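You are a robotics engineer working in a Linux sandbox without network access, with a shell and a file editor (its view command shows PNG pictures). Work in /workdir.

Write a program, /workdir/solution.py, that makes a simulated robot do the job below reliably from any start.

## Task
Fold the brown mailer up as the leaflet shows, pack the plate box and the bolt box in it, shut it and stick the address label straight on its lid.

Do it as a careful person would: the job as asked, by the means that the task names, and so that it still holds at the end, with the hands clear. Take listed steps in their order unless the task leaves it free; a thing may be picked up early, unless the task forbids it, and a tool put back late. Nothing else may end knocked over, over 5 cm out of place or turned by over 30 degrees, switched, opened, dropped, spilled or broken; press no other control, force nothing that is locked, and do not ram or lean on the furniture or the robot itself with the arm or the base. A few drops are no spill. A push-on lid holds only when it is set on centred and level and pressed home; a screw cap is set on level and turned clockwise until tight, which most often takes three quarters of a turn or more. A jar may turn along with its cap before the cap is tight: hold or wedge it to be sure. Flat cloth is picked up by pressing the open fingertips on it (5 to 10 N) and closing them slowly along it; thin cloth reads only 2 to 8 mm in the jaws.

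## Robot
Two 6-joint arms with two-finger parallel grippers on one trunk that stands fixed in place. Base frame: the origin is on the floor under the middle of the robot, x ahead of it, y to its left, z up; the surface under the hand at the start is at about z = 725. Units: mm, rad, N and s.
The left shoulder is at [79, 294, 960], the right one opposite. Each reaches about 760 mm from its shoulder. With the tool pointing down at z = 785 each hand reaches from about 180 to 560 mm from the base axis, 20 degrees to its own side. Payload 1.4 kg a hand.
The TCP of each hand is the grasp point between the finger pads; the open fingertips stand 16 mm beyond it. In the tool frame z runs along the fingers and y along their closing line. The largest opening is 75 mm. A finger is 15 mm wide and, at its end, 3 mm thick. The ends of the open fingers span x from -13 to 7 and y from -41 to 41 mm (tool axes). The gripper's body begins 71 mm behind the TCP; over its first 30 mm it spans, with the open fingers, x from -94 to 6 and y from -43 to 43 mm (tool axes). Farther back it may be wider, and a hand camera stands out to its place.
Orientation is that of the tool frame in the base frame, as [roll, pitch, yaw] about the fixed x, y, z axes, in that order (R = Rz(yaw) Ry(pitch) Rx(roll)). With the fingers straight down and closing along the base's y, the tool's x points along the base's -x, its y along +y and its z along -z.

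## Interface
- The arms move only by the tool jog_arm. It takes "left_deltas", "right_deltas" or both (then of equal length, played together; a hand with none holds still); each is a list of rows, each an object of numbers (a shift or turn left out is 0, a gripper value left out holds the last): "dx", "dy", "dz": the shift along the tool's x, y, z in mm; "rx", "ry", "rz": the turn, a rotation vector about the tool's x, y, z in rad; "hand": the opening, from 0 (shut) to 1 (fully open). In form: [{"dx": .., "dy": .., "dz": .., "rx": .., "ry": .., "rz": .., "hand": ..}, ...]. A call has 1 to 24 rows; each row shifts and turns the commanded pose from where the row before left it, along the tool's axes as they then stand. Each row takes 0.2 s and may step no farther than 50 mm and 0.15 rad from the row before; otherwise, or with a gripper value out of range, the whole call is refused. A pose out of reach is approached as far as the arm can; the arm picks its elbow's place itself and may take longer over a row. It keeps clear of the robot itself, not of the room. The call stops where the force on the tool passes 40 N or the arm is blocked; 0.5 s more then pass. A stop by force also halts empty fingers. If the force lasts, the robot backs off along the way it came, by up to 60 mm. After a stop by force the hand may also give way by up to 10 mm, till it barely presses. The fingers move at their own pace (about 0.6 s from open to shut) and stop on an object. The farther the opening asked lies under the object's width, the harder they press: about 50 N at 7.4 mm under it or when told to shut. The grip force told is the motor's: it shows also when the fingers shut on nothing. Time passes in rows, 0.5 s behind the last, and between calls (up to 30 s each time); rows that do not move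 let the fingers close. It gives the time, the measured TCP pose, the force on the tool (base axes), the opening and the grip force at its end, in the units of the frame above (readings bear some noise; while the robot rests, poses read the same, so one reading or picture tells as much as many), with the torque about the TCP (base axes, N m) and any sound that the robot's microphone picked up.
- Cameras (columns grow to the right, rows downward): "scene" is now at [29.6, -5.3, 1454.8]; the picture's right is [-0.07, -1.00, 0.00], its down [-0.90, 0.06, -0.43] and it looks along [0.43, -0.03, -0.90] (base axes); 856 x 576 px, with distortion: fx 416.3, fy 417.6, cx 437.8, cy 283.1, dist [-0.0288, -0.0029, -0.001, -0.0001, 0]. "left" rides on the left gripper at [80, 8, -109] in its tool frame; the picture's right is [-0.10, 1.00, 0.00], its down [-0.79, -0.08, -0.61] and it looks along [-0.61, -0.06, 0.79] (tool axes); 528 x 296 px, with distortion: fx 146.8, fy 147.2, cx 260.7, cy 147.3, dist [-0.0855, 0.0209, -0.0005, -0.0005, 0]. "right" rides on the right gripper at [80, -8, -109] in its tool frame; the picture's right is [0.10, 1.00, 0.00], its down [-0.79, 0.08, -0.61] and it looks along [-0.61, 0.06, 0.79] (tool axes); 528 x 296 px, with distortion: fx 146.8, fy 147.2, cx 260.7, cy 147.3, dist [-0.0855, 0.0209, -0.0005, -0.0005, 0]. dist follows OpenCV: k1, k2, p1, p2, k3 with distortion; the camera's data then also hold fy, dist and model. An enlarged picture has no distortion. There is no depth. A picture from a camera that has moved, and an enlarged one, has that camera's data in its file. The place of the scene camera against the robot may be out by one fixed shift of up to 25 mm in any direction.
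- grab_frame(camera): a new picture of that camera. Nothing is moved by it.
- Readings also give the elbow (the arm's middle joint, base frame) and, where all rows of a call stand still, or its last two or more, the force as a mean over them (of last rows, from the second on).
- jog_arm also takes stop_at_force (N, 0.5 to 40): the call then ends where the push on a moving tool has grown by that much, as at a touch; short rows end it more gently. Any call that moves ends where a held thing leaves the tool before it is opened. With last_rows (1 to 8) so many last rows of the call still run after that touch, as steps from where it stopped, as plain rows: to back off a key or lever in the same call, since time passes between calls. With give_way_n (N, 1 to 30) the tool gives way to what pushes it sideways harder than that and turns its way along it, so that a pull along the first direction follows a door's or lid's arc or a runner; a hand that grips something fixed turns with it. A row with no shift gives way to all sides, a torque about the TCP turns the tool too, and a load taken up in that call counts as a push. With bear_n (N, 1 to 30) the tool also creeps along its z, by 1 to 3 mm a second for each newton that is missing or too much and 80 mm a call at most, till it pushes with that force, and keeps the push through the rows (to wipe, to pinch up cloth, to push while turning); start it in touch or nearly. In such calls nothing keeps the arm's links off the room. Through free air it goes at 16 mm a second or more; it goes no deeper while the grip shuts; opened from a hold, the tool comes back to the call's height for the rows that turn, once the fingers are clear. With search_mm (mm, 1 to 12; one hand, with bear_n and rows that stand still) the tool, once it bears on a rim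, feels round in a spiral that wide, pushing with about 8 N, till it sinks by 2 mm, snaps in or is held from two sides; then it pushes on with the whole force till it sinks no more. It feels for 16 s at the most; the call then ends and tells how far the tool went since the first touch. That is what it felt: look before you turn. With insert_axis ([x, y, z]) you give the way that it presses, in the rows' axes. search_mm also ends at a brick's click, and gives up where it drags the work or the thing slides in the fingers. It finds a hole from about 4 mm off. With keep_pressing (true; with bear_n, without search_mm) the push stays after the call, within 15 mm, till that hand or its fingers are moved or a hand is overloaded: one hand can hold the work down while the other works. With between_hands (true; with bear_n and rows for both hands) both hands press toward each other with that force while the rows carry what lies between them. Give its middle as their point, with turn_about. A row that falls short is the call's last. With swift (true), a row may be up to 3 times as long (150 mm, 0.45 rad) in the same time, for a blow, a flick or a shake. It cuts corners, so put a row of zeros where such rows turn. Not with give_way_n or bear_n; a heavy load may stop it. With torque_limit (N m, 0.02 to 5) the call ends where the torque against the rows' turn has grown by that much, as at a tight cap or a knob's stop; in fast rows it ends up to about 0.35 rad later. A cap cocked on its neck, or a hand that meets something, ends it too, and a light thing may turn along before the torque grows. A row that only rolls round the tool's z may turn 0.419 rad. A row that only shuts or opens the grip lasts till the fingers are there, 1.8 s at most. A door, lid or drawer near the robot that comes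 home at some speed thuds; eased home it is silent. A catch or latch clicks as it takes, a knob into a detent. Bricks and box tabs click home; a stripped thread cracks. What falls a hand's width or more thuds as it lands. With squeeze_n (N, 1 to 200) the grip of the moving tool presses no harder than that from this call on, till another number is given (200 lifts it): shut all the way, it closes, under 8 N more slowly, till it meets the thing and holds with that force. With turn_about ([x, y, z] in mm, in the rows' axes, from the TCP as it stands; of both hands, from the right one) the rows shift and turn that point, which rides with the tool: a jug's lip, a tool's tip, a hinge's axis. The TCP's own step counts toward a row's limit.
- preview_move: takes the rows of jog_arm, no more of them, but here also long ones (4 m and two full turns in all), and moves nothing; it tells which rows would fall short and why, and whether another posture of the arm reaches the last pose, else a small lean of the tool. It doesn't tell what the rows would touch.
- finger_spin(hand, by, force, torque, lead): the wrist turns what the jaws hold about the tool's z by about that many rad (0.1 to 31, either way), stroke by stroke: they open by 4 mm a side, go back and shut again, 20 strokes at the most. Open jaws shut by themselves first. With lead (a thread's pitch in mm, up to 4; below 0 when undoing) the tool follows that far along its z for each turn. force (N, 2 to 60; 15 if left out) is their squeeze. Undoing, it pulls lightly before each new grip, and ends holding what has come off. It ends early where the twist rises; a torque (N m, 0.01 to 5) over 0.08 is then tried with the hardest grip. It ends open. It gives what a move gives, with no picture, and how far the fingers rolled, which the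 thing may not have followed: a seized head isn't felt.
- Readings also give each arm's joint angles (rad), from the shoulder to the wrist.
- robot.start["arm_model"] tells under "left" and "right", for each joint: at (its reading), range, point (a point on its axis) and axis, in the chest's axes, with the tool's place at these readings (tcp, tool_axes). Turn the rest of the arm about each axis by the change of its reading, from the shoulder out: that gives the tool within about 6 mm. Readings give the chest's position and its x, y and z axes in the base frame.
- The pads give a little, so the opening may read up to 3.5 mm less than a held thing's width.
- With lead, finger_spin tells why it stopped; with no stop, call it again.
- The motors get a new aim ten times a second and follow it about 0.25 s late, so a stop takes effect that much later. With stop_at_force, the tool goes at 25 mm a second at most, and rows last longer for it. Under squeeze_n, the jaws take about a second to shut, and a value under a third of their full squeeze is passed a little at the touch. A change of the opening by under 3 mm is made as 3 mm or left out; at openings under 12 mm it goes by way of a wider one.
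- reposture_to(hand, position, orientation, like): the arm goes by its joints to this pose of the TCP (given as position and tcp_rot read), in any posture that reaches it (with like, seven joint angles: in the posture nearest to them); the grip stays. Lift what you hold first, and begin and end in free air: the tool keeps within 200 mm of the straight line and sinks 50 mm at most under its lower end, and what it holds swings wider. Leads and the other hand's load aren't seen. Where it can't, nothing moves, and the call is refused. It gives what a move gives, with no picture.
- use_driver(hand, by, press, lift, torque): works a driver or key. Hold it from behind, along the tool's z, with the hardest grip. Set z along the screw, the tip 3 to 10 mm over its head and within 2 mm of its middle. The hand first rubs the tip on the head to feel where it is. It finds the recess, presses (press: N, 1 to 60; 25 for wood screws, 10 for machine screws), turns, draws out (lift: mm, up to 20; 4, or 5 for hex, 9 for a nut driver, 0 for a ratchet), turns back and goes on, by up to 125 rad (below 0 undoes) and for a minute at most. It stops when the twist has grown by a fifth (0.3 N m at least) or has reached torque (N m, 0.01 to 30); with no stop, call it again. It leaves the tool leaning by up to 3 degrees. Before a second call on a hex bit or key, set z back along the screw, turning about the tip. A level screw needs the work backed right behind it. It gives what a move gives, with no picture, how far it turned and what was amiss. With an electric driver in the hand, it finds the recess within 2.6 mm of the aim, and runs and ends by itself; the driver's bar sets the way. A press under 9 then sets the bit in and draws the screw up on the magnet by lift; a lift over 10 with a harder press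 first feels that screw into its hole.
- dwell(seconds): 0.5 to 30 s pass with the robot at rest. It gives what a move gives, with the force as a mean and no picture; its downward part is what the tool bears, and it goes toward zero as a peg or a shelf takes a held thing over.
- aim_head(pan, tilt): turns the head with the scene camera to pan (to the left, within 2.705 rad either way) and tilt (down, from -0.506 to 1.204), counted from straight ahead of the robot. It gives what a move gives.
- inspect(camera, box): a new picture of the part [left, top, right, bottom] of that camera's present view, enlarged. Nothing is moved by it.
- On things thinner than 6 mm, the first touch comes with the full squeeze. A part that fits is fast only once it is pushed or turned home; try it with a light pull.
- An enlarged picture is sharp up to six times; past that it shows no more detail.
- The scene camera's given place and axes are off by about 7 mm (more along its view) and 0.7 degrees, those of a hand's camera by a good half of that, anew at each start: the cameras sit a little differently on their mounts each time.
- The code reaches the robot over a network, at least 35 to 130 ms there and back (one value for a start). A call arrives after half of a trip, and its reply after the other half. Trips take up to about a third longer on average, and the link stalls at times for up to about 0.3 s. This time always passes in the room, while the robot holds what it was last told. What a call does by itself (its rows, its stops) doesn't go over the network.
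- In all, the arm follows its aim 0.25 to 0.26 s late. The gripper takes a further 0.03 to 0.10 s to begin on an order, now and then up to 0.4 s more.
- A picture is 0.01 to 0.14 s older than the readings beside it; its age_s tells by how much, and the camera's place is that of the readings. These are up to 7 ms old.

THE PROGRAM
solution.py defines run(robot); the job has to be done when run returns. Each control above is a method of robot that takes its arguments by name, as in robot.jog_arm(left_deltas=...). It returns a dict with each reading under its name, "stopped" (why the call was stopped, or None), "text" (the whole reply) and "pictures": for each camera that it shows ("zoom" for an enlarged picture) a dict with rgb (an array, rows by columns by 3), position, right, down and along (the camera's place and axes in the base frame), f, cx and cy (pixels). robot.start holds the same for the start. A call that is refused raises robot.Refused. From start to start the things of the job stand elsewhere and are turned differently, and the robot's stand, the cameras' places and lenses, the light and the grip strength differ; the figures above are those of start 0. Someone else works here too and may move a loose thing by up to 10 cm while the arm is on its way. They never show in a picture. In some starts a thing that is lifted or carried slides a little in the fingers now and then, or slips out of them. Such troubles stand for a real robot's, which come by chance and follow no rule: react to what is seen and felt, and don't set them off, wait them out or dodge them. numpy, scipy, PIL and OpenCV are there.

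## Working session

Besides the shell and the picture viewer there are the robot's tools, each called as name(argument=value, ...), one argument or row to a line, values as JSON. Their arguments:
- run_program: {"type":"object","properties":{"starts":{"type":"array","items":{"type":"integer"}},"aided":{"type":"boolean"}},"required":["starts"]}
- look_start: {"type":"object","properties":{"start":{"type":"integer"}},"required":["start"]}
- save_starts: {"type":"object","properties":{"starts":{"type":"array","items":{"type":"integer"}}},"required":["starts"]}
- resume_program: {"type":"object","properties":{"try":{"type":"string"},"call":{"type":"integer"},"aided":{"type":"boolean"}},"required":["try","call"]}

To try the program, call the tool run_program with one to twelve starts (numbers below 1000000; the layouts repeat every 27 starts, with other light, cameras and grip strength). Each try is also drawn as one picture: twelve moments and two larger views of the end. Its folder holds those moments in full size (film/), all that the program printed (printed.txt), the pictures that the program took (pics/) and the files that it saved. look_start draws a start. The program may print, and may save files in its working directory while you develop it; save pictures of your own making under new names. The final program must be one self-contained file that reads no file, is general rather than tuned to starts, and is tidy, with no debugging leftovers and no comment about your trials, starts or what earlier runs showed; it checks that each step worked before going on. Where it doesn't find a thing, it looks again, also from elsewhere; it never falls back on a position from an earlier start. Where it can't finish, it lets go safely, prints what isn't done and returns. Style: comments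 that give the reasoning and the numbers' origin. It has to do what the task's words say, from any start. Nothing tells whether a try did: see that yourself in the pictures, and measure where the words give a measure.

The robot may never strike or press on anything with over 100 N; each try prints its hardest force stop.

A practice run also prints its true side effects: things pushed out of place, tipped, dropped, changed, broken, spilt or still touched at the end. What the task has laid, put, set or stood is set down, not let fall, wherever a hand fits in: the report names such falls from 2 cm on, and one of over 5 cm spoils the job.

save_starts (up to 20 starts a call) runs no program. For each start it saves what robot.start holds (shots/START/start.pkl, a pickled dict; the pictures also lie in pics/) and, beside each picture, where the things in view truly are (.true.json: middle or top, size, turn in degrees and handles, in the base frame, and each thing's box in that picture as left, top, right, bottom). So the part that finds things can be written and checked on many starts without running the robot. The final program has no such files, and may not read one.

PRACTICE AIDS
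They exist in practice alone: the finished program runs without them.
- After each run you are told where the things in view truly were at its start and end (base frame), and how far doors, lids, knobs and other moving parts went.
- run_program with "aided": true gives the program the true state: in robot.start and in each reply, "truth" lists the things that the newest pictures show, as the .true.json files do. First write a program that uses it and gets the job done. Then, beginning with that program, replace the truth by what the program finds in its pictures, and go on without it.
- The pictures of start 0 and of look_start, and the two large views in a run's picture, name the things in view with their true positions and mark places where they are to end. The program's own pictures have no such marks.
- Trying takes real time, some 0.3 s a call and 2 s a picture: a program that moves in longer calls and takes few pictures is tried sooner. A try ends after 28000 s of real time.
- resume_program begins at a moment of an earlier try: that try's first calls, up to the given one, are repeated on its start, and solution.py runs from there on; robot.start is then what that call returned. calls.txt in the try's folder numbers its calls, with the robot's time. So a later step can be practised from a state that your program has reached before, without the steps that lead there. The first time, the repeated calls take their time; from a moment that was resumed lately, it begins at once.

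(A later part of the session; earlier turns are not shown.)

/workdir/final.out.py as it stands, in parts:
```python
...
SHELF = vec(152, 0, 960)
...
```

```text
truly, parts that move: brown mailer right front ear turns from 90 (shut) to 0 (open) degrees: -0 at the start, -0.5 to 160.8 on the way, 89.5 at the end; brown mailer front wall turns from 90 (shut) to 0 (open) degrees: 0 at the start, 0 to 134.2 on the way, 89.2 at the end; brown mailer back wall turns from 90 (shut) to 0 (open) degrees: -0 at the start, -0.1 to 91.2 on the way, 91.2 at the end; brown mailer right outer wall turns from 90 (shut) to 0 (open) degrees: 0 at the start, -0.1 to 90.5 on the way, 89.6 at the end; brown mailer lid turns from 90 (shut) to 0 (open) degrees: -0 at the start, -41 to 91.1 on the way, 91 at the end; brown mailer right wall top turns from 90 (shut) to 0 (open) degrees: 0 at the start, -0.1 to 90.2 on the way, 87.8 at the end; brown mailer right inner wall turns from 90 (shut) to 0 (open) degrees: 0 at the start, 0 to 131.9 on the way, 91.5 at the end; brown mailer left back ear turns from 90 (shut) to 0 (open) degrees: 0 at the start, -4.9 to 157.9 on the way, 89.6 at the end

start 113: the program ran to its end; ended at 1796 s after 912 calls; force stops 1, the hardest at 40 N; side effects: none; picture: runs/138_start113/film.png
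truly, at the start (base frame, mm): brown mailer middle [386.0, 91.0, 726.0], turned -126.0 degrees; plate box middle [368.0, 436.0, 735.0], turned -27.0 degrees; brown mailer inside top [389.0, 88.0, 728.0], turned -126.0 degrees; bolt box middle [517.0, 490.0, 734.0], turned 1.0 degrees; address label middle [319.0, -256.0, 800.0], turned -105.0 degrees; label feeder middle [363.0, -268.0, 762.0], turned -105.0 degrees; brown mailer left front ear middle [390.0, 252.0, 726.0], turned to -0.0 degrees (shut 90.0, open 0.0); brown mailer front wall middle [311.0, 145.0, 726.0], turned to 0.0 degrees (shut 90.0, open 0.0); brown mailer left wall top middle [489.0, 232.0, 726.0], turned to 0.0 degrees (shut 90.0, open 0.0); brown mailer left outer wall middle [469.0, 204.0, 726.0], turned to 0.0 degrees (shut 90.0, open 0.0); brown mailer left inner wall middle [509.0, 260.0, 726.0], turned to 0.0 degrees (shut 90.0, open 0.0); brown mailer right lid wing middle [465.0, -116.0, 726.0], turned to 0.0 degrees (shut 90.0, open 0.0); brown mailer left back ear middle [538.0, 144.0, 726.0], turned to 0.0 degrees (shut 90.0, open 0.0); brown mailer right front ear middle [234.0, 38.0, 726.0], turned to -0.0 degrees (shut 90.0, open 0.0); brown mailer right back ear middle [382.0, -70.0, 726.0], turned to 0.0 degrees (shut 90.0, open 0.0); brown mailer back wall middle [461.0, 36.0, 726.0], turned to -0.0 degrees (shut 90.0, open 0.0)
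truly, at the end (base frame, mm): brown mailer middle [439.0, 86.0, 726.0], turned -69.0 degrees; address label middle [434.0, 84.0, 789.0], turned -71.0 degrees; label feeder middle [363.0, -268.0, 762.0], turned -105.0 degrees; brown mailer left wall top middle [401.0, 184.0, 790.0], turned to 89.8 degrees (shut 90.0, open 0.0); brown mailer left outer wall middle [400.0, 188.0, 758.0], turned to 89.6 degrees (shut 90.0, open 0.0); brown mailer left front ear middle [369.0, 172.0, 757.0], turned to 89.5 degrees (shut 90.0, open 0.0); brown mailer left lid wing middle [404.0, 177.0, 764.0], turned to 89.1 degrees (shut 90.0, open 0.0); brown mailer left inner wall middle [402.0, 181.0, 759.0], turned to 89.6 degrees (shut 90.0, open 0.0); brown mailer lid middle [439.0, 86.0, 787.0], turned to 91.0 degrees (shut 90.0, open 0.0); brown mailer front wall middle [381.0, 64.0, 758.0], turned to 89.2 degrees (shut 90.0, open 0.0); brown mailer tuck flap middle [384.0, 65.0, 757.0], turned to 88.6 degrees (shut 90.0, open 0.0); brown mailer back wall middle [496.0, 108.0, 758.0], turned to 91.2 degrees (shut 90.0, open 0.0); brown mailer right front ear middle [445.0, -24.0, 757.0], turned to 89.5 degrees (shut 90.0, open 0.0)
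truly, parts that move: brown mailer left front ear turns from 90 (shut) to 0 (open) degrees: -0 at the start, -0.7 to 152.6 on the way, 89.5 at the end; brown mailer front wall turns from 90 (shut) to 0 (open) degrees: 0 at the start, 0 to 134.4 on the way, 89.2 at the end; brown mailer left wall top turns from 90 (shut) to 0 (open) degrees: 0 at the start, -0.2 to 91 on the way, 89.8 at the end; brown mailer left outer wall turns from 90 (shut) to 0 (open) degrees: 0 at the start, -0.1 to 93.1 on the way, 89.6 at the end; brown mailer left inner wall turns from 90 (shut) to 0 (open) degrees: 0 at the start, 0 to 121.4 on the way, 89.6 at the end; brown mailer right lid wing turns from 90 (shut) to 0 (open) degrees: 0 at the start, -10.1 to 145.4 on the way, 89 at the end; brown mailer left back ear turns from 90 (shut) to 0 (open) degrees: 0 at the start, -4 to 156.6 on the way, 89.6 at the end; brown mailer right front ear turns from 90 (shut) to 0 (open) degrees: -0 at the start, -9.2 to 152.5 on the way, 89.5 at the end

start 115: the program ran to its end; ended at 1548 s after 768 calls; force stops 0; side effects: none; picture: runs/138_start115/film.png
truly, at the start (base frame, mm): brown mailer middle [437.0, 90.0, 726.0], turned -67.0 degrees; plate box middle [494.0, 412.0, 735.0], turned -18.0 degrees; brown mailer inside top [440.0, 91.0, 728.0], turned -67.0 degrees; bolt box middle [454.0, 582.0, 734.0], turned -170.0 degrees; address label middle [572.0, -272.0, 800.0], turned -60.0 degrees; brown mailer front wall middle [351.0, 53.0, 726.0], turned to 0.0 degrees (shut 90.0, open 0.0); brown mailer left inner wall middle [355.0, 282.0, 726.0], turned to 0.0 degrees (shut 90.0, open 0.0); brown mailer right front ear middle [404.0, -68.0, 726.0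], turned to -0.0 degrees (shut 90.0, open 0.0); brown mailer left wall top middle [368.0, 251.0, 726.0], turned to 0.0 degrees (shut 90.0, open 0.0); brown mailer left front ear middle [300.0, 176.0, 726.0], turned to -0.0 degrees (shut 90.0, open 0.0); brown mailer left outer wall middle [382.0, 219.0, 726.0], turned to 0.0 degrees (shut 90.0, open 0.0); brown mailer left back ear middle [469.0, 248.0, 726.0], turned to 0.0 degrees (shut 90.0, open 0.0); brown mailer right outer wall middle [492.0, -39.0, 726.0], turned to 0.0 degrees (shut 90.0, open 0.0); brown mailer right wall top middle [505.0, -71.0, 726.0], turned to 0.0 degrees (shut 90.0, open 0.0); brown mailer right inner wall middle [519.0, -103.0, 726.0], turned to 0.0 degrees (shut 90.0, open 0.0); brown mailer left lid wing middle [560.0, 273.0, 726.0], turned to 0.0 degrees (shut 90.0, open 0.0)
truly, at the end (base frame, mm): brown mailer middle [445.0, 29.0, 726.0], turned -68.0 degrees; address label middle [447.0, 23.0, 789.0], turned -67.0 degrees; brown mailer left wall top middle [406.0, 126.0, 790.0], turned to 88.6 degrees (shut 90.0, open 0.0); brown mailer left outer wall middle [405.0, 130.0, 758.0], turned to 89.6 degrees (shut 90.0, open 0.0); brown mailer left inner wall middle [407.0, 123.0, 759.0], turned to 90.8 degrees (shut 90.0, open 0.0); brown mailer left lid wing middle [409.0, 119.0, 764.0], turned to 89.1 degrees (shut 90.0, open 0.0); brown mailer left front ear middle [374.0, 114.0, 757.0], turned to 89.5 degrees (shut 90.0, open 0.0); label feeder middle [611.0, -249.0, 762.0], turned -60.0 degrees; brown mailer right front ear middle [453.0, -81.0, 757.0], turned to 89.5 degrees (shut 90.0, open 0.0); brown mailer right wall top middle [485.0, -69.0, 789.0], turned to 91.9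 degrees (shut 90.0, open 0.0); brown mailer right outer wall middle [486.0, -72.0, 758.0], turned to 89.6 degrees (shut 90.0, open 0.0); brown mailer right lid wing middle [482.0, -61.0, 764.0], turned to 89.0 degrees (shut 90.0, open 0.0); brown mailer right inner wall middle [483.0, -65.0, 758.0], turned to 87.4 degrees (shut 90.0, open 0.0); brown mailer lid middle [446.0, 29.0, 787.0], turned to 91.0 degrees (shut 90.0, open 0.0)
truly, parts that move: brown mailer front wall turns from 90 (shut) to 0 (open) degrees: 0 at the start, 0 to 134.4 on the way, 89.2 at the end; brown mailer left inner wall turns from 90 (shut) to 0 (open) degrees: 0 at the start, 0 to 121.6 on the way, 90.8 at the end; brown mailer right front ear turns from 90 (shut) to 0 (open) degrees: -0 at the start, -1 to 151.9 on the way, 89.5 at the end; brown mailer left wall top turns from 90 (shut) to 0 (open) degrees: 0 at the start, -0.2 to 92.2 on the way, 88.6 at the end; brown mailer left front ear turns from 90 (shut) to 0 (open) degrees: -0 at the start, -1 to 153.4 on the way, 89.5 at the end; brown mailer left outer wall turns from 90 (shut) to 0 (open) degrees: 0 at the start, -0.1 to 93.1 on the way, 89.6 at the end; brown mailer left back ear turns from 90 (shut) to 0 (open) degrees: 0 at the start, -4.2 to 157.9 on the way, 89.6 at the end; brown mailer right outer wall turns from 90 (shut) to 0 (open) degrees: 0 at the start, -0.1 to 90.5 on the way, 89.6 at the end
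Backing out at 836 s: stopped in row 2 (left hand): the arm was blocked; the commanded pose is now the measured one
Backing out at 1413 s: the label does not peel

start 117: the program ran to its end; ended at 1254 s after 610 calls; force stops 2, the hardest at 40 N; side effects: none; picture: runs/138_start117/film.png
truly, at the start (base frame, mm): brown mailer middle [490.0, -145.0, 726.0], turned 79.0 degrees; plate box middle [397.0, 202.0, 735.0], turned 1.0 degrees; brown mailer inside top [486.0, -144.0, 728.0], turned 79.0 degrees; bolt box middle [305.0, 345.0, 734.0], turned 97.0 degrees; address label middle [347.0, -464.0, 800.0], turned -77.0 degrees; brown mailer right lid wing middle [331.0, 10.0, 726.0], turned to 0.0 degrees (shut 90.0, open 0.0); brown mailer right back ear middle [425.0, 3.0, 726.0], turned to 0.0 degrees (shut 90.0, open 0.0); brown mailer lid middle [309.0, -109.0, 726.0], turned to -0.0 degrees (shut 90.0, open 0.0); brown mailer left lid wing middle [284.0, -227.0, 726.0], turned to 0.0 degrees (shut 90.0, open 0.0); brown mailer tuck flap middle [223.0, -92.0, 726.0], turned to -0.0 degrees (shut 90.0, open 0.0); brown mailer back wall middle [398.0, -126.0, 726.0], turned to -0.0 degrees (shut 90.0, open 0.0); brown mailer right wall top middle [524.0, 27.0, 726.0], turned to 0.0 degrees (shut 90.0, open 0.0); brown mailer right inner wall middle [530.0, 61.0, 726.0], turned to 0.0 degrees (shut 90.0, open 0.0); brown mailer right outer wall middle [517.0, -7.0, 726.0], turned to 0.0 degrees (shut 90.0, open 0.0); brown mailer left back ear middle [374.0, -257.0, 726.0], turned to 0.0 degrees (shut 90.0, open 0.0); brown mailer left outer wall middle [463.0, -282.0, 726.0], turned to 0.0 degrees (shut 90.0, open 0.0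)
truly, at the end (base frame, mm): brown mailer middle [375.0, -101.0, 726.0], turned -123.0 degrees; plate box middle [397.0, 202.0, 735.0], turned 1.0 degrees; brown mailer inside top [378.0, -103.0, 728.0], turned -123.0 degrees; bolt box middle [305.0, 345.0, 734.0], turned 97.0 degrees; address label middle [347.0, -464.0, 800.0], turned -77.0 degrees; label feeder middle [391.0, -454.0, 762.0], turned -77.0 degrees; brown mailer right inner wall middle [261.0, -275.0, 736.0], turned to 17.2 degrees (shut 90.0, open 0.0); brown mailer right wall top middle [279.0, -247.0, 727.0], turned to 0.3 degrees (shut 90.0, open 0.0); brown mailer right back ear middle [379.0, -262.0, 727.0], turned to 0.1 degrees (shut 90.0, open 0.0); brown mailer right outer wall middle [298.0, -218.0, 727.0], turned to 0.1 degrees (shut 90.0, open 0.0); brown mailer right lid wing middle [463.0, -303.0, 727.0], turned to 0.1 degrees (shut 90.0, open 0.0); brown mailer right front ear middle [236.0, -168.0, 751.0], turned to -0.5 degrees (shut 90.0, open 0.0); brown mailer back wall middle [452.0, -152.0, 727.0], turned to 0.0 degrees (shut 90.0, open 0.0); brown mailer lid middle [529.0, -202.0, 727.0], turned to -0.0 degrees (shut 90.0, open 0.0); brown mailer front wall middle [308.0, -58.0, 752.0], turned to 56.0 degrees (shut 90.0, open 0.0); brown mailer tuck flap middle [602.0, -250.0, 727.0], turned to 0.1 degrees (shut 90.0, open 0.0)
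truly, parts that move: brown mailer right lid wing turns from 90 (shut) to 0 (open) degrees: 0 at the start, 0 to 0.1 on the way, 0.1 at the end; brown mailer right back ear turns from 90 (shut) to 0 (open) degrees: 0 at the start, 0 to 0.1 on the way, 0.1 at the end; brown mailer lid turns from 90 (shut) to 0 (open) degrees: -0 at the start, -0 to -0 on the way, -0 at the end; brown mailer left lid wing turns from 90 (shut) to 0 (open) degrees: 0 at the start, 0 to 0.1 on the way, 0.1 at the end; brown mailer tuck flap turns from 90 (shut) to 0 (open) degrees: -0 at the start, -0 to 0.1 on the way, 0.1 at the end; brown mailer back wall turns from 90 (shut) to 0 (open) degrees: -0 at the start, -0.1 to -0 on the way, 0 at the end; brown mailer right wall top turns from 90 (shut) to 0 (open) degrees: 0 at the start, -0.2 to 1.5 on the way, 0.3 at the end; brown mailer right inner wall turns from 90 (shut) to 0 (open) degrees: 0 at the start, 0 to 44.8 on the way, 17.2 at the end

start 119: the program ran to its end; ended at 1672 s after 859 calls; force stops 0; side effects: none; picture: runs/138_start119/film.png
truly, at the start (base frame, mm): brown mailer middle [406.0, 119.0, 726.0], turned -75.0 degrees; plate box middle [456.0, 459.0, 735.0], turned -160.0 degrees; brown mailer inside top [410.0, 120.0, 728.0], turned -75.0 degrees; bolt box middle [605.0, 386.0, 734.0], turned 93.0 degrees; address label middle [534.0, -109.0, 800.0], turned -114.0 degrees; brown mailer right front ear middle [350.0, -32.0, 726.0], turned to -0.0 degrees (shut 90.0, open 0.0); brown mailer front wall middle [316.0, 96.0, 726.0], turned to 0.0 degrees (shut 90.0, open 0.0); brown mailer right outer wall middle [441.0, -16.0, 726.0], turned to 0.0 degrees (shut 90.0, open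 0.0); brown mailer right wall top middle [450.0, -50.0, 726.0], turned to 0.0 degrees (shut 90.0, open 0.0); brown mailer right inner wall middle [458.0, -83.0, 726.0], turned to 0.0 degrees (shut 90.0, open 0.0); brown mailer left front ear middle [284.0, 224.0, 726.0], turned to -0.0 degrees (shut 90.0, open 0.0); brown mailer right back ear middle [528.0, 14.0, 726.0], turned to 0.0 degrees (shut 90.0, open 0.0); brown mailer back wall middle [496.0, 142.0, 726.0], turned to -0.0 degrees (shut 90.0, open 0.0); brown mailer left inner wall middle [353.0, 321.0, 726.0], turned to 0.0 degrees (shut 90.0, open 0.0); label feeder middle [576.0, -128.0, 762.0], turned -114.0 degrees; brown mailer left outer wall middle [370.0, 255.0, 726.0], turned to 0.0 degrees (shut 90.0, open 0.0)
truly, at the end (base frame, mm): brown mailer middle [425.0, 59.0, 726.0], turned -74.0 degrees; address label middle [420.0, 57.0, 789.0], turned -75.0 degrees; brown mailer left wall top middle [396.0, 160.0, 790.0], turned to 88.3 degrees (shut 90.0, open 0.0); brown mailer left outer wall middle [395.0, 163.0, 758.0], turned to 89.6 degrees (shut 90.0, open 0.0); brown mailer left front ear middle [363.0, 150.0, 757.0], turned to 89.5 degrees (shut 90.0, open 0.0); brown mailer left lid wing middle [398.0, 152.0, 764.0], turned to 89.1 degrees (shut 90.0, open 0.0); brown mailer left inner wall middle [397.0, 156.0, 759.0], turned to 91.1 degrees (shut 90.0, open 0.0); brown mailer lid middle [425.0, 59.0, 787.0], turned to 91.0 degrees (shut 90.0, open 0.0); brown mailer front wall middle [366.0, 42.0, 758.0], turned to 89.2 degrees (shut 90.0, open 0.0); brown mailer tuck flap middle [368.0, 42.0, 757.0], turned to 88.6 degrees (shut 90.0, open 0.0); brown mailer back wall middle [484.0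, 76.0, 758.0], turned to 91.2 degrees (shut 90.0, open 0.0); brown mailer right front ear middle [421.0, -52.0, 757.0], turned to 89.5 degrees (shut 90.0, open 0.0); brown mailer right wall top middle [454.0, -42.0, 789.0], turned to 90.9 degrees (shut 90.0, open 0.0); label feeder middle [576.0, -128.0, 762.0], turned -114.0 degrees; brown mailer right outer wall middle [455.0, -45.0, 758.0], turned to 89.6 degrees (shut 90.0, open 0.0); brown mailer right inner wall middle [453.0, -38.0, 758.0], turned to 88.4 degrees (shut 90.0, open 0.0)
truly, parts that move: brown mailer right front ear turns from 90 (shut) to 0 (open) degrees: -0 at the start, -0.1 to 159.2 on the way, 89.5 at the end; brown mailer front wall turns from 90 (shut) to 0 (open) degrees: 0 at the start, 0 to 132.4 on the way, 89.2 at the end; brown mailer right outer wall turns from 90 (shut) to 0 (open) degrees: 0 at the start, -1 to 90.5 on the way, 89.6 at the end; brown mailer right wall top turns from 90 (shut) to 0 (open) degrees: 0 at the start, -0.7 to 92.8 on the way, 90.9 at the end; brown mailer right inner wall turns from 90 (shut) to 0 (open) degrees: 0 at the start, 0 to 117 on the way, 88.4 at the end; brown mailer left front ear turns from 90 (shut) to 0 (open) degrees: -0 at the start, -0.2 to 155.6 on the way, 89.5 at the end; brown mailer right back ear turns from 90 (shut) to 0 (open) degrees: 0 at the start, -3.7 to 162.6 on the way, 89.5 at the end; brown mailer back wall turns from 90 (shut) to 0 (open) degrees: -0 at the start, -0 to 91.2 on the way, 91.2 at the end
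Backing out at 898 s: stopped in row 3 (left hand): the arm was blocked; the commanded pose is now the measured one
Backing out at 1526 s: the label is not in the hand

start 121: the program ran to its end; ended at 3392 s after 1754 calls; force stops 0; side effects: none; picture: runs/138_start121/film.png
truly, at the start (base frame, mm): brown mailer middle [486.0, 255.0, 726.0], turned -89.0 degrees; plate box middle [299.0, 599.0, 735.0], turned -98.0 degrees; brown mailer inside top [490.0, 255.0, 728.0], turned -89.0 degrees; bolt box middle [518.0, 574.0, 734.0], turned 122.0 degrees; address label middle [423.0, -187.0, 800.0], turned -53.0 degrees; brown mailer left front ear middle [392.0, 386.0, 726.0], turned to -0.0 degrees (shut 90.0, open 0.0); brown mailer right front ear middle [397.0, 121.0, 726.0], turned to -0.0 degrees (shut 90.0, open 0.0); brown mailer front wall middle [394.0, 253.0, 726.0], turned to 0.0 degrees (shut 90.0, open 0.0); brown mailer left outer wall middle [483.0, 395.0, 726.0], turned to 0.0 degrees (shut 90.0, open 0.0); brown mailer right inner wall middle [491.0, 46.0, 726.0], turned to 0.0 degrees (shut 90.0, open 0.0); brown mailer left wall top middle [483.0, 430.0, 726.0], turned to 0.0 degrees (shut 90.0, open 0.0); brown mailer right wall top middle [490.0, 81.0, 726.0], turned to 0.0 degrees (shut 90.0, open 0.0); brown mailer right outer wall middle [489.0, 115.0, 726.0], turned to 0.0 degrees (shut 90.0, open 0.0); brown mailer left inner wall middle [482.0, 464.0, 726.0], turned to 0.0 degrees (shut 90.0, open 0.0); label feeder middle [460.0, -160.0, 762.0], turned -53.0 degrees; brown mailer left back ear middle [575.0, 390.0, 726.0], turned to 0.0 degrees (shut 90.0, open 0.0)
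truly, at the end (base frame, mm): brown mailer middle [483.0, 171.0, 726.0], turned -71.0 degrees; address label middle [479.0, 169.0, 789.0], turned -74.0 degrees; brown mailer left wall top middle [448.0, 271.0, 790.0], turned to 83.5 degrees (shut 90.0, open 0.0); brown mailer left front ear middle [416.0, 259.0, 757.0], turned to 89.5 degrees (shut 90.0, open 0.0); brown mailer left outer wall middle [447.0, 274.0, 758.0], turned to 89.6 degrees (shut 90.0, open 0.0); brown mailer left lid wing middle [451.0, 263.0, 764.0], turned to 89.1 degrees (shut 90.0, open 0.0); brown mailer left inner wall middle [449.0, 267.0, 759.0], turned to 95.9 degrees (shut 90.0, open 0.0); brown mailer lid middle [483.0, 171.0, 787.0], turned to 91.0 degrees (shut 90.0, open 0.0); brown mailer front wall middle [424.0, 151.0, 758.0], turned to 89.2 degrees (shut 90.0, open 0.0); brown mailer tuck flap middle [427.0, 152.0, 757.0], turned to 88.6 degrees (shut 90.0, open 0.0); label feeder middle [462.0, -165.0, 762.0], turned -55.0 degrees; brown mailer back wall middle [540.0, 191.0, 758.0], turned to 91.2 degrees (shut 90.0, open 0.0); brown mailer right wall top middle [517.0, 72.0, 790.0], turned to 89.0 degrees (shut 90.0, open 0.0); brown mailer right lid wing middle [515.0, 79.0, 764.0], turned to 89.1 degrees (shut 90.0, open 0.0); brown mailer right front ear middle [485.0, 61.0, 757.0], turned to 89.5 degrees (shut 90.0, open 0.0); brown mailer right inner wall middle [516.0, 75.0, 759.0], turned to 90.4 degrees (shut 90.0, open 0.0)
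truly, parts that move: brown mailer left front ear turns from 90 (shut) to 0 (open) degrees: -0 at the start, -0 to 158.7 on the way, 89.5 at the end; brown mailer right front ear turns from 90 (shut) to 0 (open) degrees: -0 at the start, -0 to 163.1 on the way, 89.5 at the end; brown mailer front wall turns from 90 (shut) to 0 (open) degrees: 0 at the start, 0 to 126 on the way, 89.2 at the end; brown mailer left outer wall turns from 90 (shut) to 0 (open) degrees: 0 at the start, -0.1 to 94.3 on the way, 89.6 at the end; brown mailer right inner wall turns from 90 (shut) to 0 (open) degrees: 0 at the start, 0 to 131 on the way, 90.4 at the end; brown mailer left wall top turns from 90 (shut) to 0 (open) degrees: 0 at the start, -0.1 to 86.6 on the way, 83.5 at the end; brown mailer right wall top turns from 90 (shut) to 0 (open) degrees: 0 at the start, -0.6 to 91.3 on the way, 89 at the end; brown mailer right outer wall turns from 90 (shut) to 0 (open) degrees: 0 at the start, 0 to 90.5 on the way, 89.6 at the end
Backing out at 1013 s: stopped in row 1 (right hand): the arm was blocked (hand on something outside); the commanded pose is now the measured one
Backing out at 1583 s: there is no room

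start 122: the program ran to its end; ended at 1749 s after 861 calls; force stops 0; side effects: none; picture: runs/138_start122/film.png
truly, at the start (base frame, mm): brown mailer middle [375.0, 160.0, 726.0], turned -98.0 degrees; plate box middle [307.0, 452.0, 735.0], turned 3.0 degrees; brown mailer inside top [379.0, 160.0, 728.0], turned -98.0 degrees; bolt box middle [545.0, 425.0, 734.0], turned 74.0 degrees; address label middle [398.0, -221.0, 800.0], turned -76.0 degrees; brown mailer right front ear middle [264.0, 43.0, 726.0], turned to -0.0 degrees (shut 90.0, open 0.0); brown mailer right wall top middle [349.0, -13.0, 726.0], turned to 0.0 degrees (shut 90.0, open 0.0); brown mailer right outer wall middle [354.0, 22.0, 726.0], turned to 0.0 degrees (shut 90.0, open 0.0); brown mailer right inner wall middle [344.0, -46.0, 726.0], turned to 0.0 degrees (shut 90.0, open 0.0); brown mailer left front ear middle [303.0, 305.0, 726.0], turned to -0.0 degrees (shut 90.0, open 0.0); brown mailer front wall middle [283.0, 174.0, 726.0], turned to 0.0 degrees (shut 90.0, open 0.0); brown mailer right back ear middle [446.0, 16.0, 726.0], turned to 0.0 degrees (shut 90.0, open 0.0); brown mailer left outer wall middle [395.0, 299.0, 726.0], turned to 0.0 degrees (shut 90.0, open 0.0); brown mailer left wall top middle [400.0, 333.0, 726.0], turned to 0.0 degrees (shut 90.0, open 0.0); brown mailer left inner wall middle [406.0, 367.0, 726.0], turned to 0.0 degrees (shut 90.0, open 0.0); brown mailer back wall middle [467.0, 147.0, 726.0], turned to -0.0 degrees (shut 90.0, open 0.0)
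truly, at the end (base frame, mm): brown mailer middle [480.0, 115.0, 726.0], turned -65.0 degrees; address label middle [483.0, 111.0, 789.0], turned -67.0 degrees; brown mailer left wall top middle [435.0, 210.0, 790.0], turned to 89.8 degrees (shut 90.0, open 0.0); brown mailer left outer wall middle [434.0, 214.0, 758.0], turned to 89.6 degrees (shut 90.0, open 0.0); brown mailer left front ear middle [404.0, 196.0, 757.0], turned to 89.5 degrees (shut 90.0, open 0.0); brown mailer left lid wing middle [438.0, 203.0, 764.0], turned to 89.1 degrees (shut 90.0, open 0.0); brown mailer left inner wall middle [437.0, 207.0, 759.0], turned to 89.6 degrees (shut 90.0, open 0.0); label feeder middle [442.0, -210.0, 762.0], turned -76.0 degrees; brown mailer lid middle [480.0, 115.0, 787.0], turned to 91.0 degrees (shut 90.0, open 0.0); brown mailer front wall middle [424.0, 89.0, 758.0], turned to 89.2 degrees (shut 90.0, open 0.0); brown mailer tuck flap middle [427.0, 90.0, 757.0], turned to 88.6 degrees (shut 90.0, open 0.0); brown mailer back wall middle [535.0, 141.0, 758.0], turned to 91.2 degrees (shut 90.0, open 0.0)
truly, parts that move: brown mailer right front ear turns from 90 (shut) to 0 (open) degrees: -0 at the start, -0.3 to 163.1 on the way, 89.5 at the end; brown mailer right wall top turns from 90 (shut) to 0 (open) degrees: 0 at the start, -0.2 to 92.6 on the way, 90.8 at the end; brown mailer right outer wall turns from 90 (shut) to 0 (open) degrees: 0 at the start, -1 to 90.5 on the way, 89.6 at the end; brown mailer right inner wall turns from 90 (shut) to 0 (open) degrees: 0 at the start, 0 to 109.1 on the way, 88.6 at the end; brown mailer left front ear turns from 90 (shut) to 0 (open) degrees: -0 at the start, -0.3 to 151.9 on the way, 89.5 at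 the end; brown mailer front wall turns from 90 (shut) to 0 (open) degrees: 0 at the start, 0 to 133.3 on the way, 89.2 at the end; brown mailer right back ear turns from 90 (shut) to 0 (open) degrees: 0 at the start, -4.8 to 157.6 on the way, 89.6 at the end; brown mailer left outer wall turns from 90 (shut) to 0 (open) degrees: 0 at the start, -0.1 to 93.2 on the way, 89.6 at the end

start 127: the program ran to its end; ended at 1601 s after 805 calls; force stops 0; side effects: none; picture: runs/138_start127/film.png
truly, at the start (base frame, mm): brown mailer middle [404.0, -72.0, 726.0], turned -84.0 degrees; plate box middle [614.0, 245.0, 735.0], turned 79.0 degrees; brown mailer inside top [408.0, -72.0, 728.0], turned -84.0 degrees; bolt box middle [399.0, 259.0, 734.0], turned 28.0 degrees; address label middle [604.0, -408.0, 800.0], turned -93.0 degrees; brown mailer front wall middle [312.0, -82.0, 726.0], turned to 0.0 degrees (shut 90.0, open 0.0); brown mailer right front ear middle [327.0, -213.0, 726.0], turned to -0.0 degrees (shut 90.0, open 0.0); brown mailer left front ear middle [299.0, 50.0, 726.0], turned to -0.0 degrees (shut 90.0, open 0.0); brown mailer right outer wall middle [419.0, -211.0, 726.0], turned to 0.0 degrees (shut 90.0, open 0.0); brown mailer left wall top middle [386.0, 102.0, 726.0], turned to 0.0 degrees (shut 90.0, open 0.0); brown mailer left inner wall middle [383.0, 136.0, 726.0], turned to 0.0 degrees (shut 90.0, open 0.0); brown mailer left outer wall middle [390.0, 67.0, 726.0], turned to 0.0 degrees (shut 90.0, open 0.0); brown mailer right wall top middle [422.0, -246.0, 726.0], turned to 0.0 degrees (shut 90.0, open 0.0); brown mailer right inner wall middle [426.0, -280.0, 726.0], turned to 0.0 degrees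 (shut 90.0, open 0.0); brown mailer back wall middle [497.0, -63.0, 726.0], turned to -0.0 degrees (shut 90.0, open 0.0); brown mailer right back ear middle [509.0, -194.0, 726.0], turned to 0.0 degrees (shut 90.0, open 0.0)
truly, at the end (base frame, mm): brown mailer middle [461.0, 1.0, 726.0], turned -73.0 degrees; address label middle [456.0, -3.0, 789.0], turned -75.0 degrees; brown mailer left wall top middle [431.0, 102.0, 790.0], turned to 90.4 degrees (shut 90.0, open 0.0); brown mailer left outer wall middle [430.0, 105.0, 758.0], turned to 89.6 degrees (shut 90.0, open 0.0); brown mailer left front ear middle [398.0, 92.0, 757.0], turned to 89.5 degrees (shut 90.0, open 0.0); brown mailer left inner wall middle [432.0, 98.0, 758.0], turned to 89.0 degrees (shut 90.0, open 0.0); brown mailer left lid wing middle [433.0, 95.0, 764.0], turned to 89.1 degrees (shut 90.0, open 0.0); brown mailer right front ear middle [458.0, -109.0, 757.0], turned to 89.5 degrees (shut 90.0, open 0.0); brown mailer right wall top middle [491.0, -99.0, 789.0], turned to 91.7 degrees (shut 90.0, open 0.0); label feeder middle [649.0, -410.0, 762.0], turned -93.0 degrees; brown mailer right outer wall middle [492.0, -103.0, 758.0], turned to 89.6 degrees (shut 90.0, open 0.0); brown mailer right lid wing middle [489.0, -92.0, 764.0], turned to 89.0 degrees (shut 90.0, open 0.0); brown mailer right inner wall middle [490.0, -96.0, 758.0], turned to 87.6 degrees (shut 90.0, open 0.0); brown mailer front wall middle [401.0, -16.0, 758.0], turned to 89.2 degrees (shut 90.0, open 0.0); brown mailer tuck flap middle [404.0, -16.0, 757.0], turned to 88.6 degrees (shut 90.0, open 0.0)
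truly, parts that move: brown mailer front wall turns from 90 (shut) to 0 (open) degrees: 0 at the start, 0 to 134.5 on the way, 89.2 at the end; brown mailer right front ear turns from 90 (shut) to 0 (open) degrees: -0 at the start, -0.9 to 154.8 on the way, 89.5 at the end; brown mailer left front ear turns from 90 (shut) to 0 (open) degrees: -0 at the start, -0.9 to 152.4 on the way, 89.5 at the end; brown mailer right outer wall turns from 90 (shut) to 0 (open) degrees: 0 at the start, -0.1 to 90.4 on the way, 89.6 at the end; brown mailer left wall top turns from 90 (shut) to 0 (open) degrees: 0 at the start, -0.1 to 93 on the way, 90.4 at the end; brown mailer left inner wall turns from 90 (shut) to 0 (open) degrees: 0 at the start, 0 to 122.3 on the way, 89 at the end; brown mailer left outer wall turns from 90 (shut) to 0 (open) degrees: 0 at the start, -0.1 to 93 on the way, 89.6 at the end; brown mailer right wall top turns from 90 (shut) to 0 (open) degrees: 0 at the start, -0.1 to 93.7 on the way, 91.7 at the end
Backing out at 1458 s: the label does not peel

start 128: the program ran to its end; ended at 1869 s after 911 calls; force stops 0; side effects: none; picture: runs/138_start128/film.png
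truly, at the start (base frame, mm): brown mailer middle [346.0, -32.0, 726.0], turned -90.0 degrees; plate box middle [402.0, 413.0, 735.0], turned 27.0 degrees; brown mailer inside top [350.0, -32.0, 728.0], turned -90.0 degrees; bolt box middle [605.0, 191.0, 734.0], turned 32.0 degrees; address label middle [278.0, -415.0, 800.0], turned -101.0 degrees; brown mailer right outer wall middle [346.0, -172.0, 726.0], turned to 0.0 degrees (shut 90.0, open 0.0); brown mailer right wall top middle [345.0, -207.0, 726.0], turned to 0.0 degrees (shut 90.0, open 0.0); brown mailer right back ear middle [437.0, -165.0, 726.0], turned to 0.0 degrees (shut 90.0, open 0.0); brown mailer right inner wall middle [345.0, -241.0, 726.0], turned to 0.0 degrees (shut 90.0, open 0.0); brown mailer right front ear middle [254.0, -164.0, 726.0], turned to -0.0 degrees (shut 90.0, open 0.0); brown mailer back wall middle [439.0, -33.0, 726.0], turned to -0.0 degrees (shut 90.0, open 0.0); brown mailer front wall middle [253.0, -32.0, 726.0], turned to 0.0 degrees (shut 90.0, open 0.0); brown mailer right lid wing middle [531.0, -153.0, 726.0], turned to 0.0 degrees (shut 90.0, open 0.0); brown mailer lid middle [530.0, -33.0, 726.0], turned to -0.0 degrees (shut 90.0, open 0.0); label feeder middle [322.0, -423.0, 762.0], turned -101.0 degrees; brown mailer left outer wall middle [346.0, 108.0, 726.0], turned to 0.0 degrees (shut 90.0, open 0.0)
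truly, at the end (base frame, mm): brown mailer middle [478.0, 41.0, 726.0], turned -70.0 degrees; address label middle [472.0, 32.0, 789.0], turned -67.0 degrees; label feeder middle [322.0, -423.0, 762.0], turned -101.0 degrees; brown mailer left wall top middle [441.0, 140.0, 789.0], turned to 91.1 degrees (shut 90.0, open 0.0); brown mailer left outer wall middle [440.0, 143.0, 758.0], turned to 89.6 degrees (shut 90.0, open 0.0); brown mailer left front ear middle [409.0, 128.0, 757.0], turned to 89.5 degrees (shut 90.0, open 0.0); brown mailer left inner wall middle [443.0, 136.0, 758.0], turned to 88.3 degrees (shut 90.0, open 0.0); brown mailer left lid wing middle [444.0, 133.0, 764.0], turned to 89.0 degrees (shut 90.0, open 0.0); brown mailer right front ear middle [483.0, -69.0, 757.0], turned to 89.5 degrees (shut 90.0, open 0.0); brown mailer lid middle [478.0, 42.0, 787.0], turned to 91.0 degrees (shut 90.0, open 0.0); brown mailer right wall top middle [515.0, -57.0, 789.0], turned to 92.2 degrees (shut 90.0, open 0.0); brown mailer front wall middle [420.0, 20.0, 758.0], turned to 89.2 degrees (shut 90.0, open 0.0); brown mailer tuck flap middle [423.0, 21.0, 757.0], turned to 88.6 degrees (shut 90.0, open 0.0)
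truly, parts that move: brown mailer right outer wall turns from 90 (shut) to 0 (open) degrees: 0 at the start, -0.1 to 90.5 on the way, 89.6 at the end; brown mailer right wall top turns from 90 (shut) to 0 (open) degrees: 0 at the start, -0.2 to 94.7 on the way, 92.2 at the end; brown mailer right back ear turns from 90 (shut) to 0 (open) degrees: 0 at the start, -4.4 to 153.4 on the way, 89.5 at the end; brown mailer right inner wall turns from 90 (shut) to 0 (open) degrees: 0 at the start, 0 to 105.5 on the way, 87.2 at the end; brown mailer right front ear turns from 90 (shut) to 0 (open) degrees: -0 at the start, -1.1 to 157.3 on the way, 89.5 at the end; brown mailer back wall turns from 90 (shut) to 0 (open) degrees: -0 at the start, -0 to 91.2 on the way, 91.2 at the end; brown mailer front wall turns from 90 (shut) to 0 (open) degrees: 0 at the start, 0 to 134.6 on the way, 89.2 at the end; brown mailer right lid wing turns from 90 (shut) to 0 (open) degrees: 0 at the start, -9 to 145.7 on the way, 89 at the end

start 131: the program ran to its end; ended at 1937 s after 974 calls; force stops 1, the hardest at 40 N; side effects: none; picture: runs/138_start131/film.png
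truly, at the start (base frame, mm): brown mailer middle [436.0, 125.0, 726.0], turned 59.0 degrees; plate box middle [388.0, 431.0, 735.0], turned -11.0 degrees; brown mailer inside top [432.0, 127.0, 728.0], turned 59.0 degrees; bolt box middle [635.0, 449.0, 734.0], turned -24.0 degrees; address label middle [545.0, -276.0, 800.0], turned -126.0 degrees; brown mailer left inner wall middle [329.0, -55.0, 726.0], turned to 0.0 degrees (shut 90.0, open 0.0); brown mailer left back ear middle [289.0, 58.0, 726.0], turned to 0.0 degrees (shut 90.0, open 0.0); brown mailer left wall top middle [346.0, -25.0, 726.0], turned to 0.0 degrees (shut 90.0, open 0.0); brown mailer left outer wall middle [364.0, 5.0, 726.0], turned to 0.0 degrees (shut 90.0, open 0.0); brown mailer lid middle [277.0, 219.0, 726.0], turned to -0.0 degrees (shut 90.0, open 0.0); brown mailer left lid wing middle [215.0, 116.0, 726.0], turned to 0.0 degrees (shut 90.0, open 0.0); brown mailer right lid wing middle [338.0, 323.0, 726.0], turned to 0.0 degrees (shut 90.0, open 0.0); brown mailer tuck flap middle [202.0, 264.0, 726.0], turned to -0.0 degrees (shut 90.0, open 0.0); brown mailer back wall middle [356.0, 173.0, 726.0], turned to -0.0 degrees (shut 90.0, open 0.0); brown mailer left front ear middle [447.0, -36.0, 726.0], turned to -0.0 degrees (shut 90.0, open 0.0); brown mailer right back ear middle [424.0, 286.0, 726.0], turned to 0.0 degrees (shut 90.0, open 0.0)
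truly, at the end (base frame, mm): brown mailer middle [456.0, 11.0, 726.0], turned -75.0 degrees; address label middle [454.0, 7.0, 789.0], turned -77.0 degrees; brown mailer left wall top middle [429.0, 113.0, 790.0], turned to 85.8 degrees (shut 90.0, open 0.0); label feeder middle [581.0, -303.0, 762.0], turned -126.0 degrees; brown mailer left outer wall middle [428.0, 116.0, 758.0], turned to 89.6 degrees (shut 90.0, open 0.0); brown mailer left front ear middle [396.0, 104.0, 757.0], turned to 89.5 degrees (shut 90.0, open 0.0); brown mailer left inner wall middle [430.0, 109.0, 759.0], turned to 93.5 degrees (shut 90.0, open 0.0); brown mailer left lid wing middle [431.0, 106.0, 764.0], turned to 89.1 degrees (shut 90.0, open 0.0); brown mailer right front ear middle [450.0, -99.0, 757.0], turned to 89.5 degrees (shut 90.0, open 0.0); brown mailer right wall top middle [483.0, -90.0, 789.0], turned to 92.1 degrees (shut 90.0, open 0.0); brown mailer right outer wall middle [484.0, -94.0, 758.0], turned to 89.6 degrees (shut 90.0, open 0.0); brown mailer right lid wing middle [481.0, -83.0, 764.0], turned to 89.0 degrees (shut 90.0, open 0.0); brown mailer right inner wall middle [482.0, -87.0, 758.0], turned to 87.2 degrees (shut 90.0, open 0.0); brown mailer lid middle [456.0, 11.0, 787.0], turned to 91.0 degrees (shut 90.0, open 0.0)
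truly, parts that move: brown mailer left inner wall turns from 90 (shut) to 0 (open) degrees: 0 at the start, 0 to 122.1 on the way, 93.5 at the end; brown mailer left back ear turns from 90 (shut) to 0 (open) degrees: 0 at the start, -4.1 to 157.9 on the way, 89.6 at the end; brown mailer left wall top turns from 90 (shut) to 0 (open) degrees: 0 at the start, 0 to 87.7 on the way, 85.8 at the end; brown mailer left outer wall turns from 90 (shut) to 0 (open) degrees: 0 at the start, -0.1 to 93.1 on the way, 89.6 at the end; brown mailer lid turns from 90 (shut) to 0 (open) degrees: -0 at the start, -38.5 to 91 on the way, 91 at the end; brown mailer left lid wing turns from 90 (shut) to 0 (open) degrees: 0 at the start, 0 to 145.9 on the way, 89.1 at the end; brown mailer right lid wing turns from 90 (shut) to 0 (open) degrees: 0 at the start, -10 to 146 on the way, 89 at the end; brown mailer tuck flap turns from 90 (shut) to 0 (open) degrees: -0 at the start, -8.7 to 141.8 on the way, 88.6 at the end
Backing out at 980 s: right hand out of reach, approached as far as the arm can: row 1
```

```bash
cd /workdir && cp -r src tmp/src_138
./S 138 | cut -c1-420; for d in runs/138_*; do grep -qE "rests" $d/verbose.txt && echo $(basename $d) $(grep -E "rests|does not peel" $d/verbose.txt | sed -E 's/rests/|/; s/ share//; s/ card.*//; s/BLOCKED.*/NOPEEL/') "held" $(grep -h " held \[" $d/verbose.txt | sed -E 's/.*share//'); done
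```

```text
138_start109 | SNAP 24 2047s done: Lwing=89 Rwing=89 lid=91 | [432.0, 18.0, 726.0] yaw -73 tilt 0 | addre [ 2 -5 63] -2.0 t2 ; END real 2517s cpu 240s sim 2047s calls 984
138_start110 | R:438s front wall stand ; R:660s front wall stand ; SNAP 27 2070s done: Lwing=89 back=91 front=89 lid=91 tuck=89 | [445.0, 61.0, 726.0] yaw -73 tilt 0 | addre [ 5 -1 63] -2.0 t2 ; END real 2589s cpu 208s sim 2070s calls 1013
138_start111 | SNAP 24 1913s done: Lwing=89 front=89 lid=91 tuck=89 | [448.0, 41.0, 726.0] yaw -74 tilt 0 | addre [ 2 -5 63] -2.0 t2 ; END real 2451s cpu 230s sim 1913s calls 930
138_start113 | SNAP 24 1795s done: Lwing=89 back=91 front=89 lid=91 tuck=89 | [439.0, 86.0, 726.0] yaw -69 tilt 0 | addre [ 0 -5 63] -2.0 t2 ; END real 2337s cpu 230s sim 1795s calls 912
138_start115 | B@810s:stopped in row 2 (left hand): the arm was blocked; the comma ; B@1393s:the label does not peel ; R:1420s label on the lid ; SNAP 24 1547s done: Lwing=89 Rwing=89 lid=91 | [445.0, 29.0, 726.0] yaw -68 tilt 0 | addre [ 6 -0 63] 1.0 t2 ; END real 2017s cpu 172s sim 1547s calls 768
138_start117 | R:309s left side come off the ; R:684s front wall stand ; R:862s front wall stand ; R:1106s front wall stand ; R:1155s front wall stand ; R:1204s front wall stand ; CRASH GiveUp('the front wall does not stand') run:2990 persist:2666 fold_walls:2715 ensure:2650 ; SNAP 12 1253s crash: Rinner=17 front=56 | [375.0, -101.0, 726.0] yaw -123 tilt 0 | plate [-266 -147 9] -56.0 t0 | bolt [-336 -302 8] 40.0 t0 |
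138_start119 | B@871s:stopped in row 3 (left hand): the arm was blocked; the comma ; B@1492s:the label is not in the hand ; R:1544s label on the lid ; SNAP 26 1670s done: Lwing=89 back=91 front=89 lid=91 tuck=89 | [425.0, 59.0, 726.0] yaw -74 tilt 0 | addre [ 1 -5 63] -1.0 t2 ; END real 2177s cpu 199s sim 1670s calls 859
138_start121 | R:640s front wall stand ; B@688s:stopped in row 1 (right hand): the arm was blocked (hand on  ; R:1034s back wall stand ; B@1034s:there is no room ; R:1583s back wall stand ; SNAP 30 3391s done: Lwing=89 Rwing=89 back=91 front=89 lid=91 tuck=89 | [483.0, 171.0, 726.0] yaw -71 tilt 0 | addre [ 1 -4 63] -3.0 t2 ; END real 3849s cpu 372s sim 3391s calls 1754
138_start122 | SNAP 23 1748s done: Lwing=89 back=91 front=89 lid=91 tuck=89 | [480.0, 115.0, 726.0] yaw -65 tilt 0 | addre [ 5 1 63] -2.0 t2 ; END real 2251s cpu 229s sim 1748s calls 861
138_start127 | B@1436s:the label does not peel ; R:1466s label on the lid ; SNAP 25 1600s done: Lwing=89 Rwing=89 front=89 tuck=89 | [461.0, 1.0, 726.0] yaw -73 tilt 0 | addre [ 2 -6 63] -2.0 t2 ; END real 2063s cpu 187s sim 1600s calls 805
138_start128 | R:197s left side come off the ; R:241s left side come off the ; R:514s front wall stand ; SNAP 28 1867s done: Lwing=89 front=89 lid=91 tuck=89 | [478.0, 41.0, 726.0] yaw -70 tilt 0 | addre [ 6 -9 63] 3.0 t2 ; END real 2345s cpu 202s sim 1867s calls 911
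138_start131 | R:522s front wall stand ; B@694s:right hand out of reach, approached as far as the arm can: r ; SNAP 26 1935s done: Lwing=89 Rwing=89 lid=91 | [456.0, 11.0, 726.0] yaw -75 tilt 0 | addre [ 3 -3 63] -2.0 t2 ; END real 2452s cpu 206s sim 1935s calls 974
138_start109 | [31 62 0] -1.3 z 29 0.47 | [-7 6 0] -0.1 z 30 0.47 held 1.00 1.00
138_start110 | [20 54 0] 0.9 z 29 0.41 held 0.92 0.82
138_start111 | [51 47 0] -3.8 z 29 0.43 | [-17 15 0] -1.0 z 30 0.46 held 1.00 0.83
138_start113 | [41 1 0] 2.2 z 30 0.46 | [-6 -7 0] -0.0 z 30 0.46 held 1.00 0.91
138_start115 NOPEEL | [-5 12 0] -1.0 z 19 0.51 held 0.97 0.79
138_start119 | [0 0 0] -0.0 z 30 0.00 | [17 55 0] -6.6 z 29 0.43 | [-14 1 0] -0.6 z 30 0.46 held 0.99 0.96
138_start121 | [49 11 0] 3.2 z 25 0.58 | [1 7 0] -0.0 z 25 0.58 held 0.98 0.97
138_start122 | [10 63 0] 0.7 z 25 0.58 held 1.00 0.94
138_start127 NOPEEL | [38 -31 0] 1.9 z 26 0.58 | [6 7 0] -0.0 z 27 0.58 held 0.96 0.81
138_start128 | [4 13 0] -2.8 z 25 0.58 | [-15 -8 0] 0.4 z 25 0.58 held 0.99 0.81
138_start131 | [ 2 -18 0] 1.4 z 27 0.53 | [5 11 0] -0.4 z 27 0.52 held 1.00 0.91
```

```bash
cd /workdir && X='^[0-9]+ (let_go|stand|draw|pry|recover) |look share| slid |route cost| slide |approach| holder' W=150 ./V 138_start117 '== .*s front wall' 75
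```

```text
== 536s front wall stand
 arrange from [394 -90] 291 worth [ 9 -82] to [450 -80] -53 worth 26
 true/seen Linner=-0/11! | err [9 -2] 0.1
 arranged [447 -85] 308 worth [25 -70]
609s stopped in row 12 (left hand): the force on the tool passed its limit at 40 N 
 STOP l F[0 0 -0] T[-0 -0 0] q[49 47 0 100 2 78 1] m0.90 r F[0 -0 0] T[-0 0 -0] q[8 78 0 41 76 70 59] m0.15 {}
 reset left
 reset right
 true/seen front=13/12 Linner=-0/10! Ltop=0/-9! | err [8 -3] -0.5
 true/seen Linner=-0/10! Ltop=0/-9! | err [8 -2] -0.5
== 684s front wall stand RETRY
 arranged [456 -80] 305 worth [24 -75]
716s stopped in row 12 (right hand): the force on the tool passed its limit at 40 N 
 STOP l F[0 -1 1] T[-0 0 0] q[47 47 0 99 4 75 -4] m1.08 r F[0 1 0] T[0 0 0] q[8 77 0 41 74 70 61] m0.17 {}
 reset left
 reset right
 true/seen front=7/8 Linner=-0/10! Ltop=0/-10! | err [8 -3] 0.1
 true/seen Linner=-0/9! Ltop=0/-10! | err [9 -2] 0.2
== 862s front wall stand RETRY
 arrange from [470 -72] 303 worth [-96] to [380 -80] -85 worth 13
 true/seen Linner=-0/9! Ltop=0/-10! | err [8 -2] -0.4
 arrange from [395 -84] 277 worth [-4] to [380 -80] -85 worth 13
 true/seen Linner=-0/9! Ltop=0/-10! | err [9 -2] -0.4
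 arranged [391 -79] 276 worth [8]
 true/seen front=23/22 Linner=-0/9! Ltop=0/-10! | err [10 -2] -0.4
 arrange from [392 -79] 276 worth [-105 -21] to [365 -93] -125 worth 26
 true/seen | err [8 -2] -0.6
 arranged [370 -101] 243 worth [19 -66]
1076 fold_front l e[0 -0 1] F[0 -1 -1] w40/0 r[-1 0 21] 
1078 track l e[2 7 5] F[-2 -4 -2] w40/2 r[1 2 22] | front=45
1079 track l e[1 13 8] F[-0 -4 -4] w40/2 r[-1 3 23] | front=59
1080 track l e[-1 14 6] F[0 -5 -3] w40/2 r[0 3 21] | front=64 M[364 -99 727]-117
1081 track l e[-5 16 3] F[-1 -3 -2] w40/2 r[-3 3 21] | front=71 M[367 -99 727]-119
1082 track l e[-10 16 0] F[-2 -5 -1] w40/2 r[-2 3 22] | front=75 M[373 -100 727]-122
1083 track l e[-10 14 -1] F[-0 -6 0] w40/2 r[-2 2 21] | front=83
1084 track l e[-8 7 -5] F[-1 -8 2] w40/2 r[-2 2 23] | front=90
1085 track l e[-6 -1 -3] F[-2 -2 2] w40/2 r[-2 3 22] | front=98
1097 fold_front l e[-1 -1 -4] F[-0 -1 0] w40/0 r[-1 -0 23] | front=56
 true/seen front=56/56 | err [8 -1] -0.3
== 1106s front wall stand RETRY
 arranged [383 -102] 237 worth [ 16 -157]
1124 fold_front l e[-1 -3 0] F[-0 -1 1] w40/0 r[-1 -1 22] 
1126 track l e[0 30 22] F[0 -3 -0] w40/2 r[-1 4 21] | front=95
1128 track l e[0 44 28] F[0 -1 -1] w40/0 r[1 4 24] | front=68
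1129 track l e[-3 56 31] F[-0 -2 -0] w40/0 r[-1 3 22] | front=56
1130 track l e[-4 53 23] F[1 -2 1] w40/0 r[-2 4 20] 
1131 track l e[-5 48 14] F[0 -3 0] w40/0 r[-0 2 22] 
1132 track l e[-6 41 5] F[1 -2 1] w40/0 r[1 3 21] 
1133 track l e[-6 35 -3] F[0 2 -1] w40/0 r[-1 2 21] 
1134 track l e[-7 26 -9] F[-0 -2 0] w40/0 r[0 2 22] 
1145 fold_front l e[-1 -1 -3] F[-1 3 -1] w40/0 r[0 0 22] 
 true/seen | err [8 -1] -0.4
== 1155s front wall stand RETRY
 arranged [383 -102] 237 worth [ 15 -161]
1173 fold_front l e[-1 -3 0] F[-0 -1 1] w40/0 r[-1 0 22] 
1176 track l e[0 37 28] F[-0 -1 -1] w40/0 r[0 3 23] | front=70
1177 track l e[-2 58 40] F[-0 -1 0] w40/0 r[1 4 22] | front=56
1178 track l e[-3 55 32] F[1 -2 0] w40/0 r[1 4 24] 
1179 track l e[-5 52 24] F[1 -3 0] w40/0 r[1 5 21] 
1180 track l e[-5 47 16] F[1 -2 -1] w40/0 r[1 4 22] 
1181 track l e[-5 41 5] F[0 -3 1] w40/0 r[-1 2 24] 
1182 track l e[-7 34 -4] F[1 -4 0] w40/0 r[-2 4 23] 
1183 track l e[-8 25 -8] F[1 1 -0] w40/0 r[-1 3 22] 
1194 fold_front l e[-1 -3 -3] F[0 -0 -1] w40/0 r[1 0 24] 
 true/seen | err [8 -1] -0.4
== 1204s front wall stand RETRY
 arranged [383 -102] 237 worth [ 15 -160]
1222 fold_front l e[-0 -4 0] F[1 -0 -1] w40/0 r[-1 -0 22] 
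1224 track l e[0 32 25] F[-0 -4 1] w40/1 r[-0 3 22] | front=96
1226 track l e[-2 58 40] F[-1 -1 1] w40/0 r[-3 4 21] | front=56
1227 track l e[-2 55 31] F[1 -2 1] w40/0 r[-0 6 24] 
1228 track l e[-4 51 23] F[1 -2 1] w40/0 r[-0 3 21] 
1229 track l e[-6 47 15] F[-0 -2 1] w40/0 r[-1 3 22] 
1230 track l e[-7 40 6] F[1 -2 1] w40/0 r[1 3 23] 
1231 track l e[-7 34 -3] F[1 -1 1] w40/0 r[0 2 22] 
```

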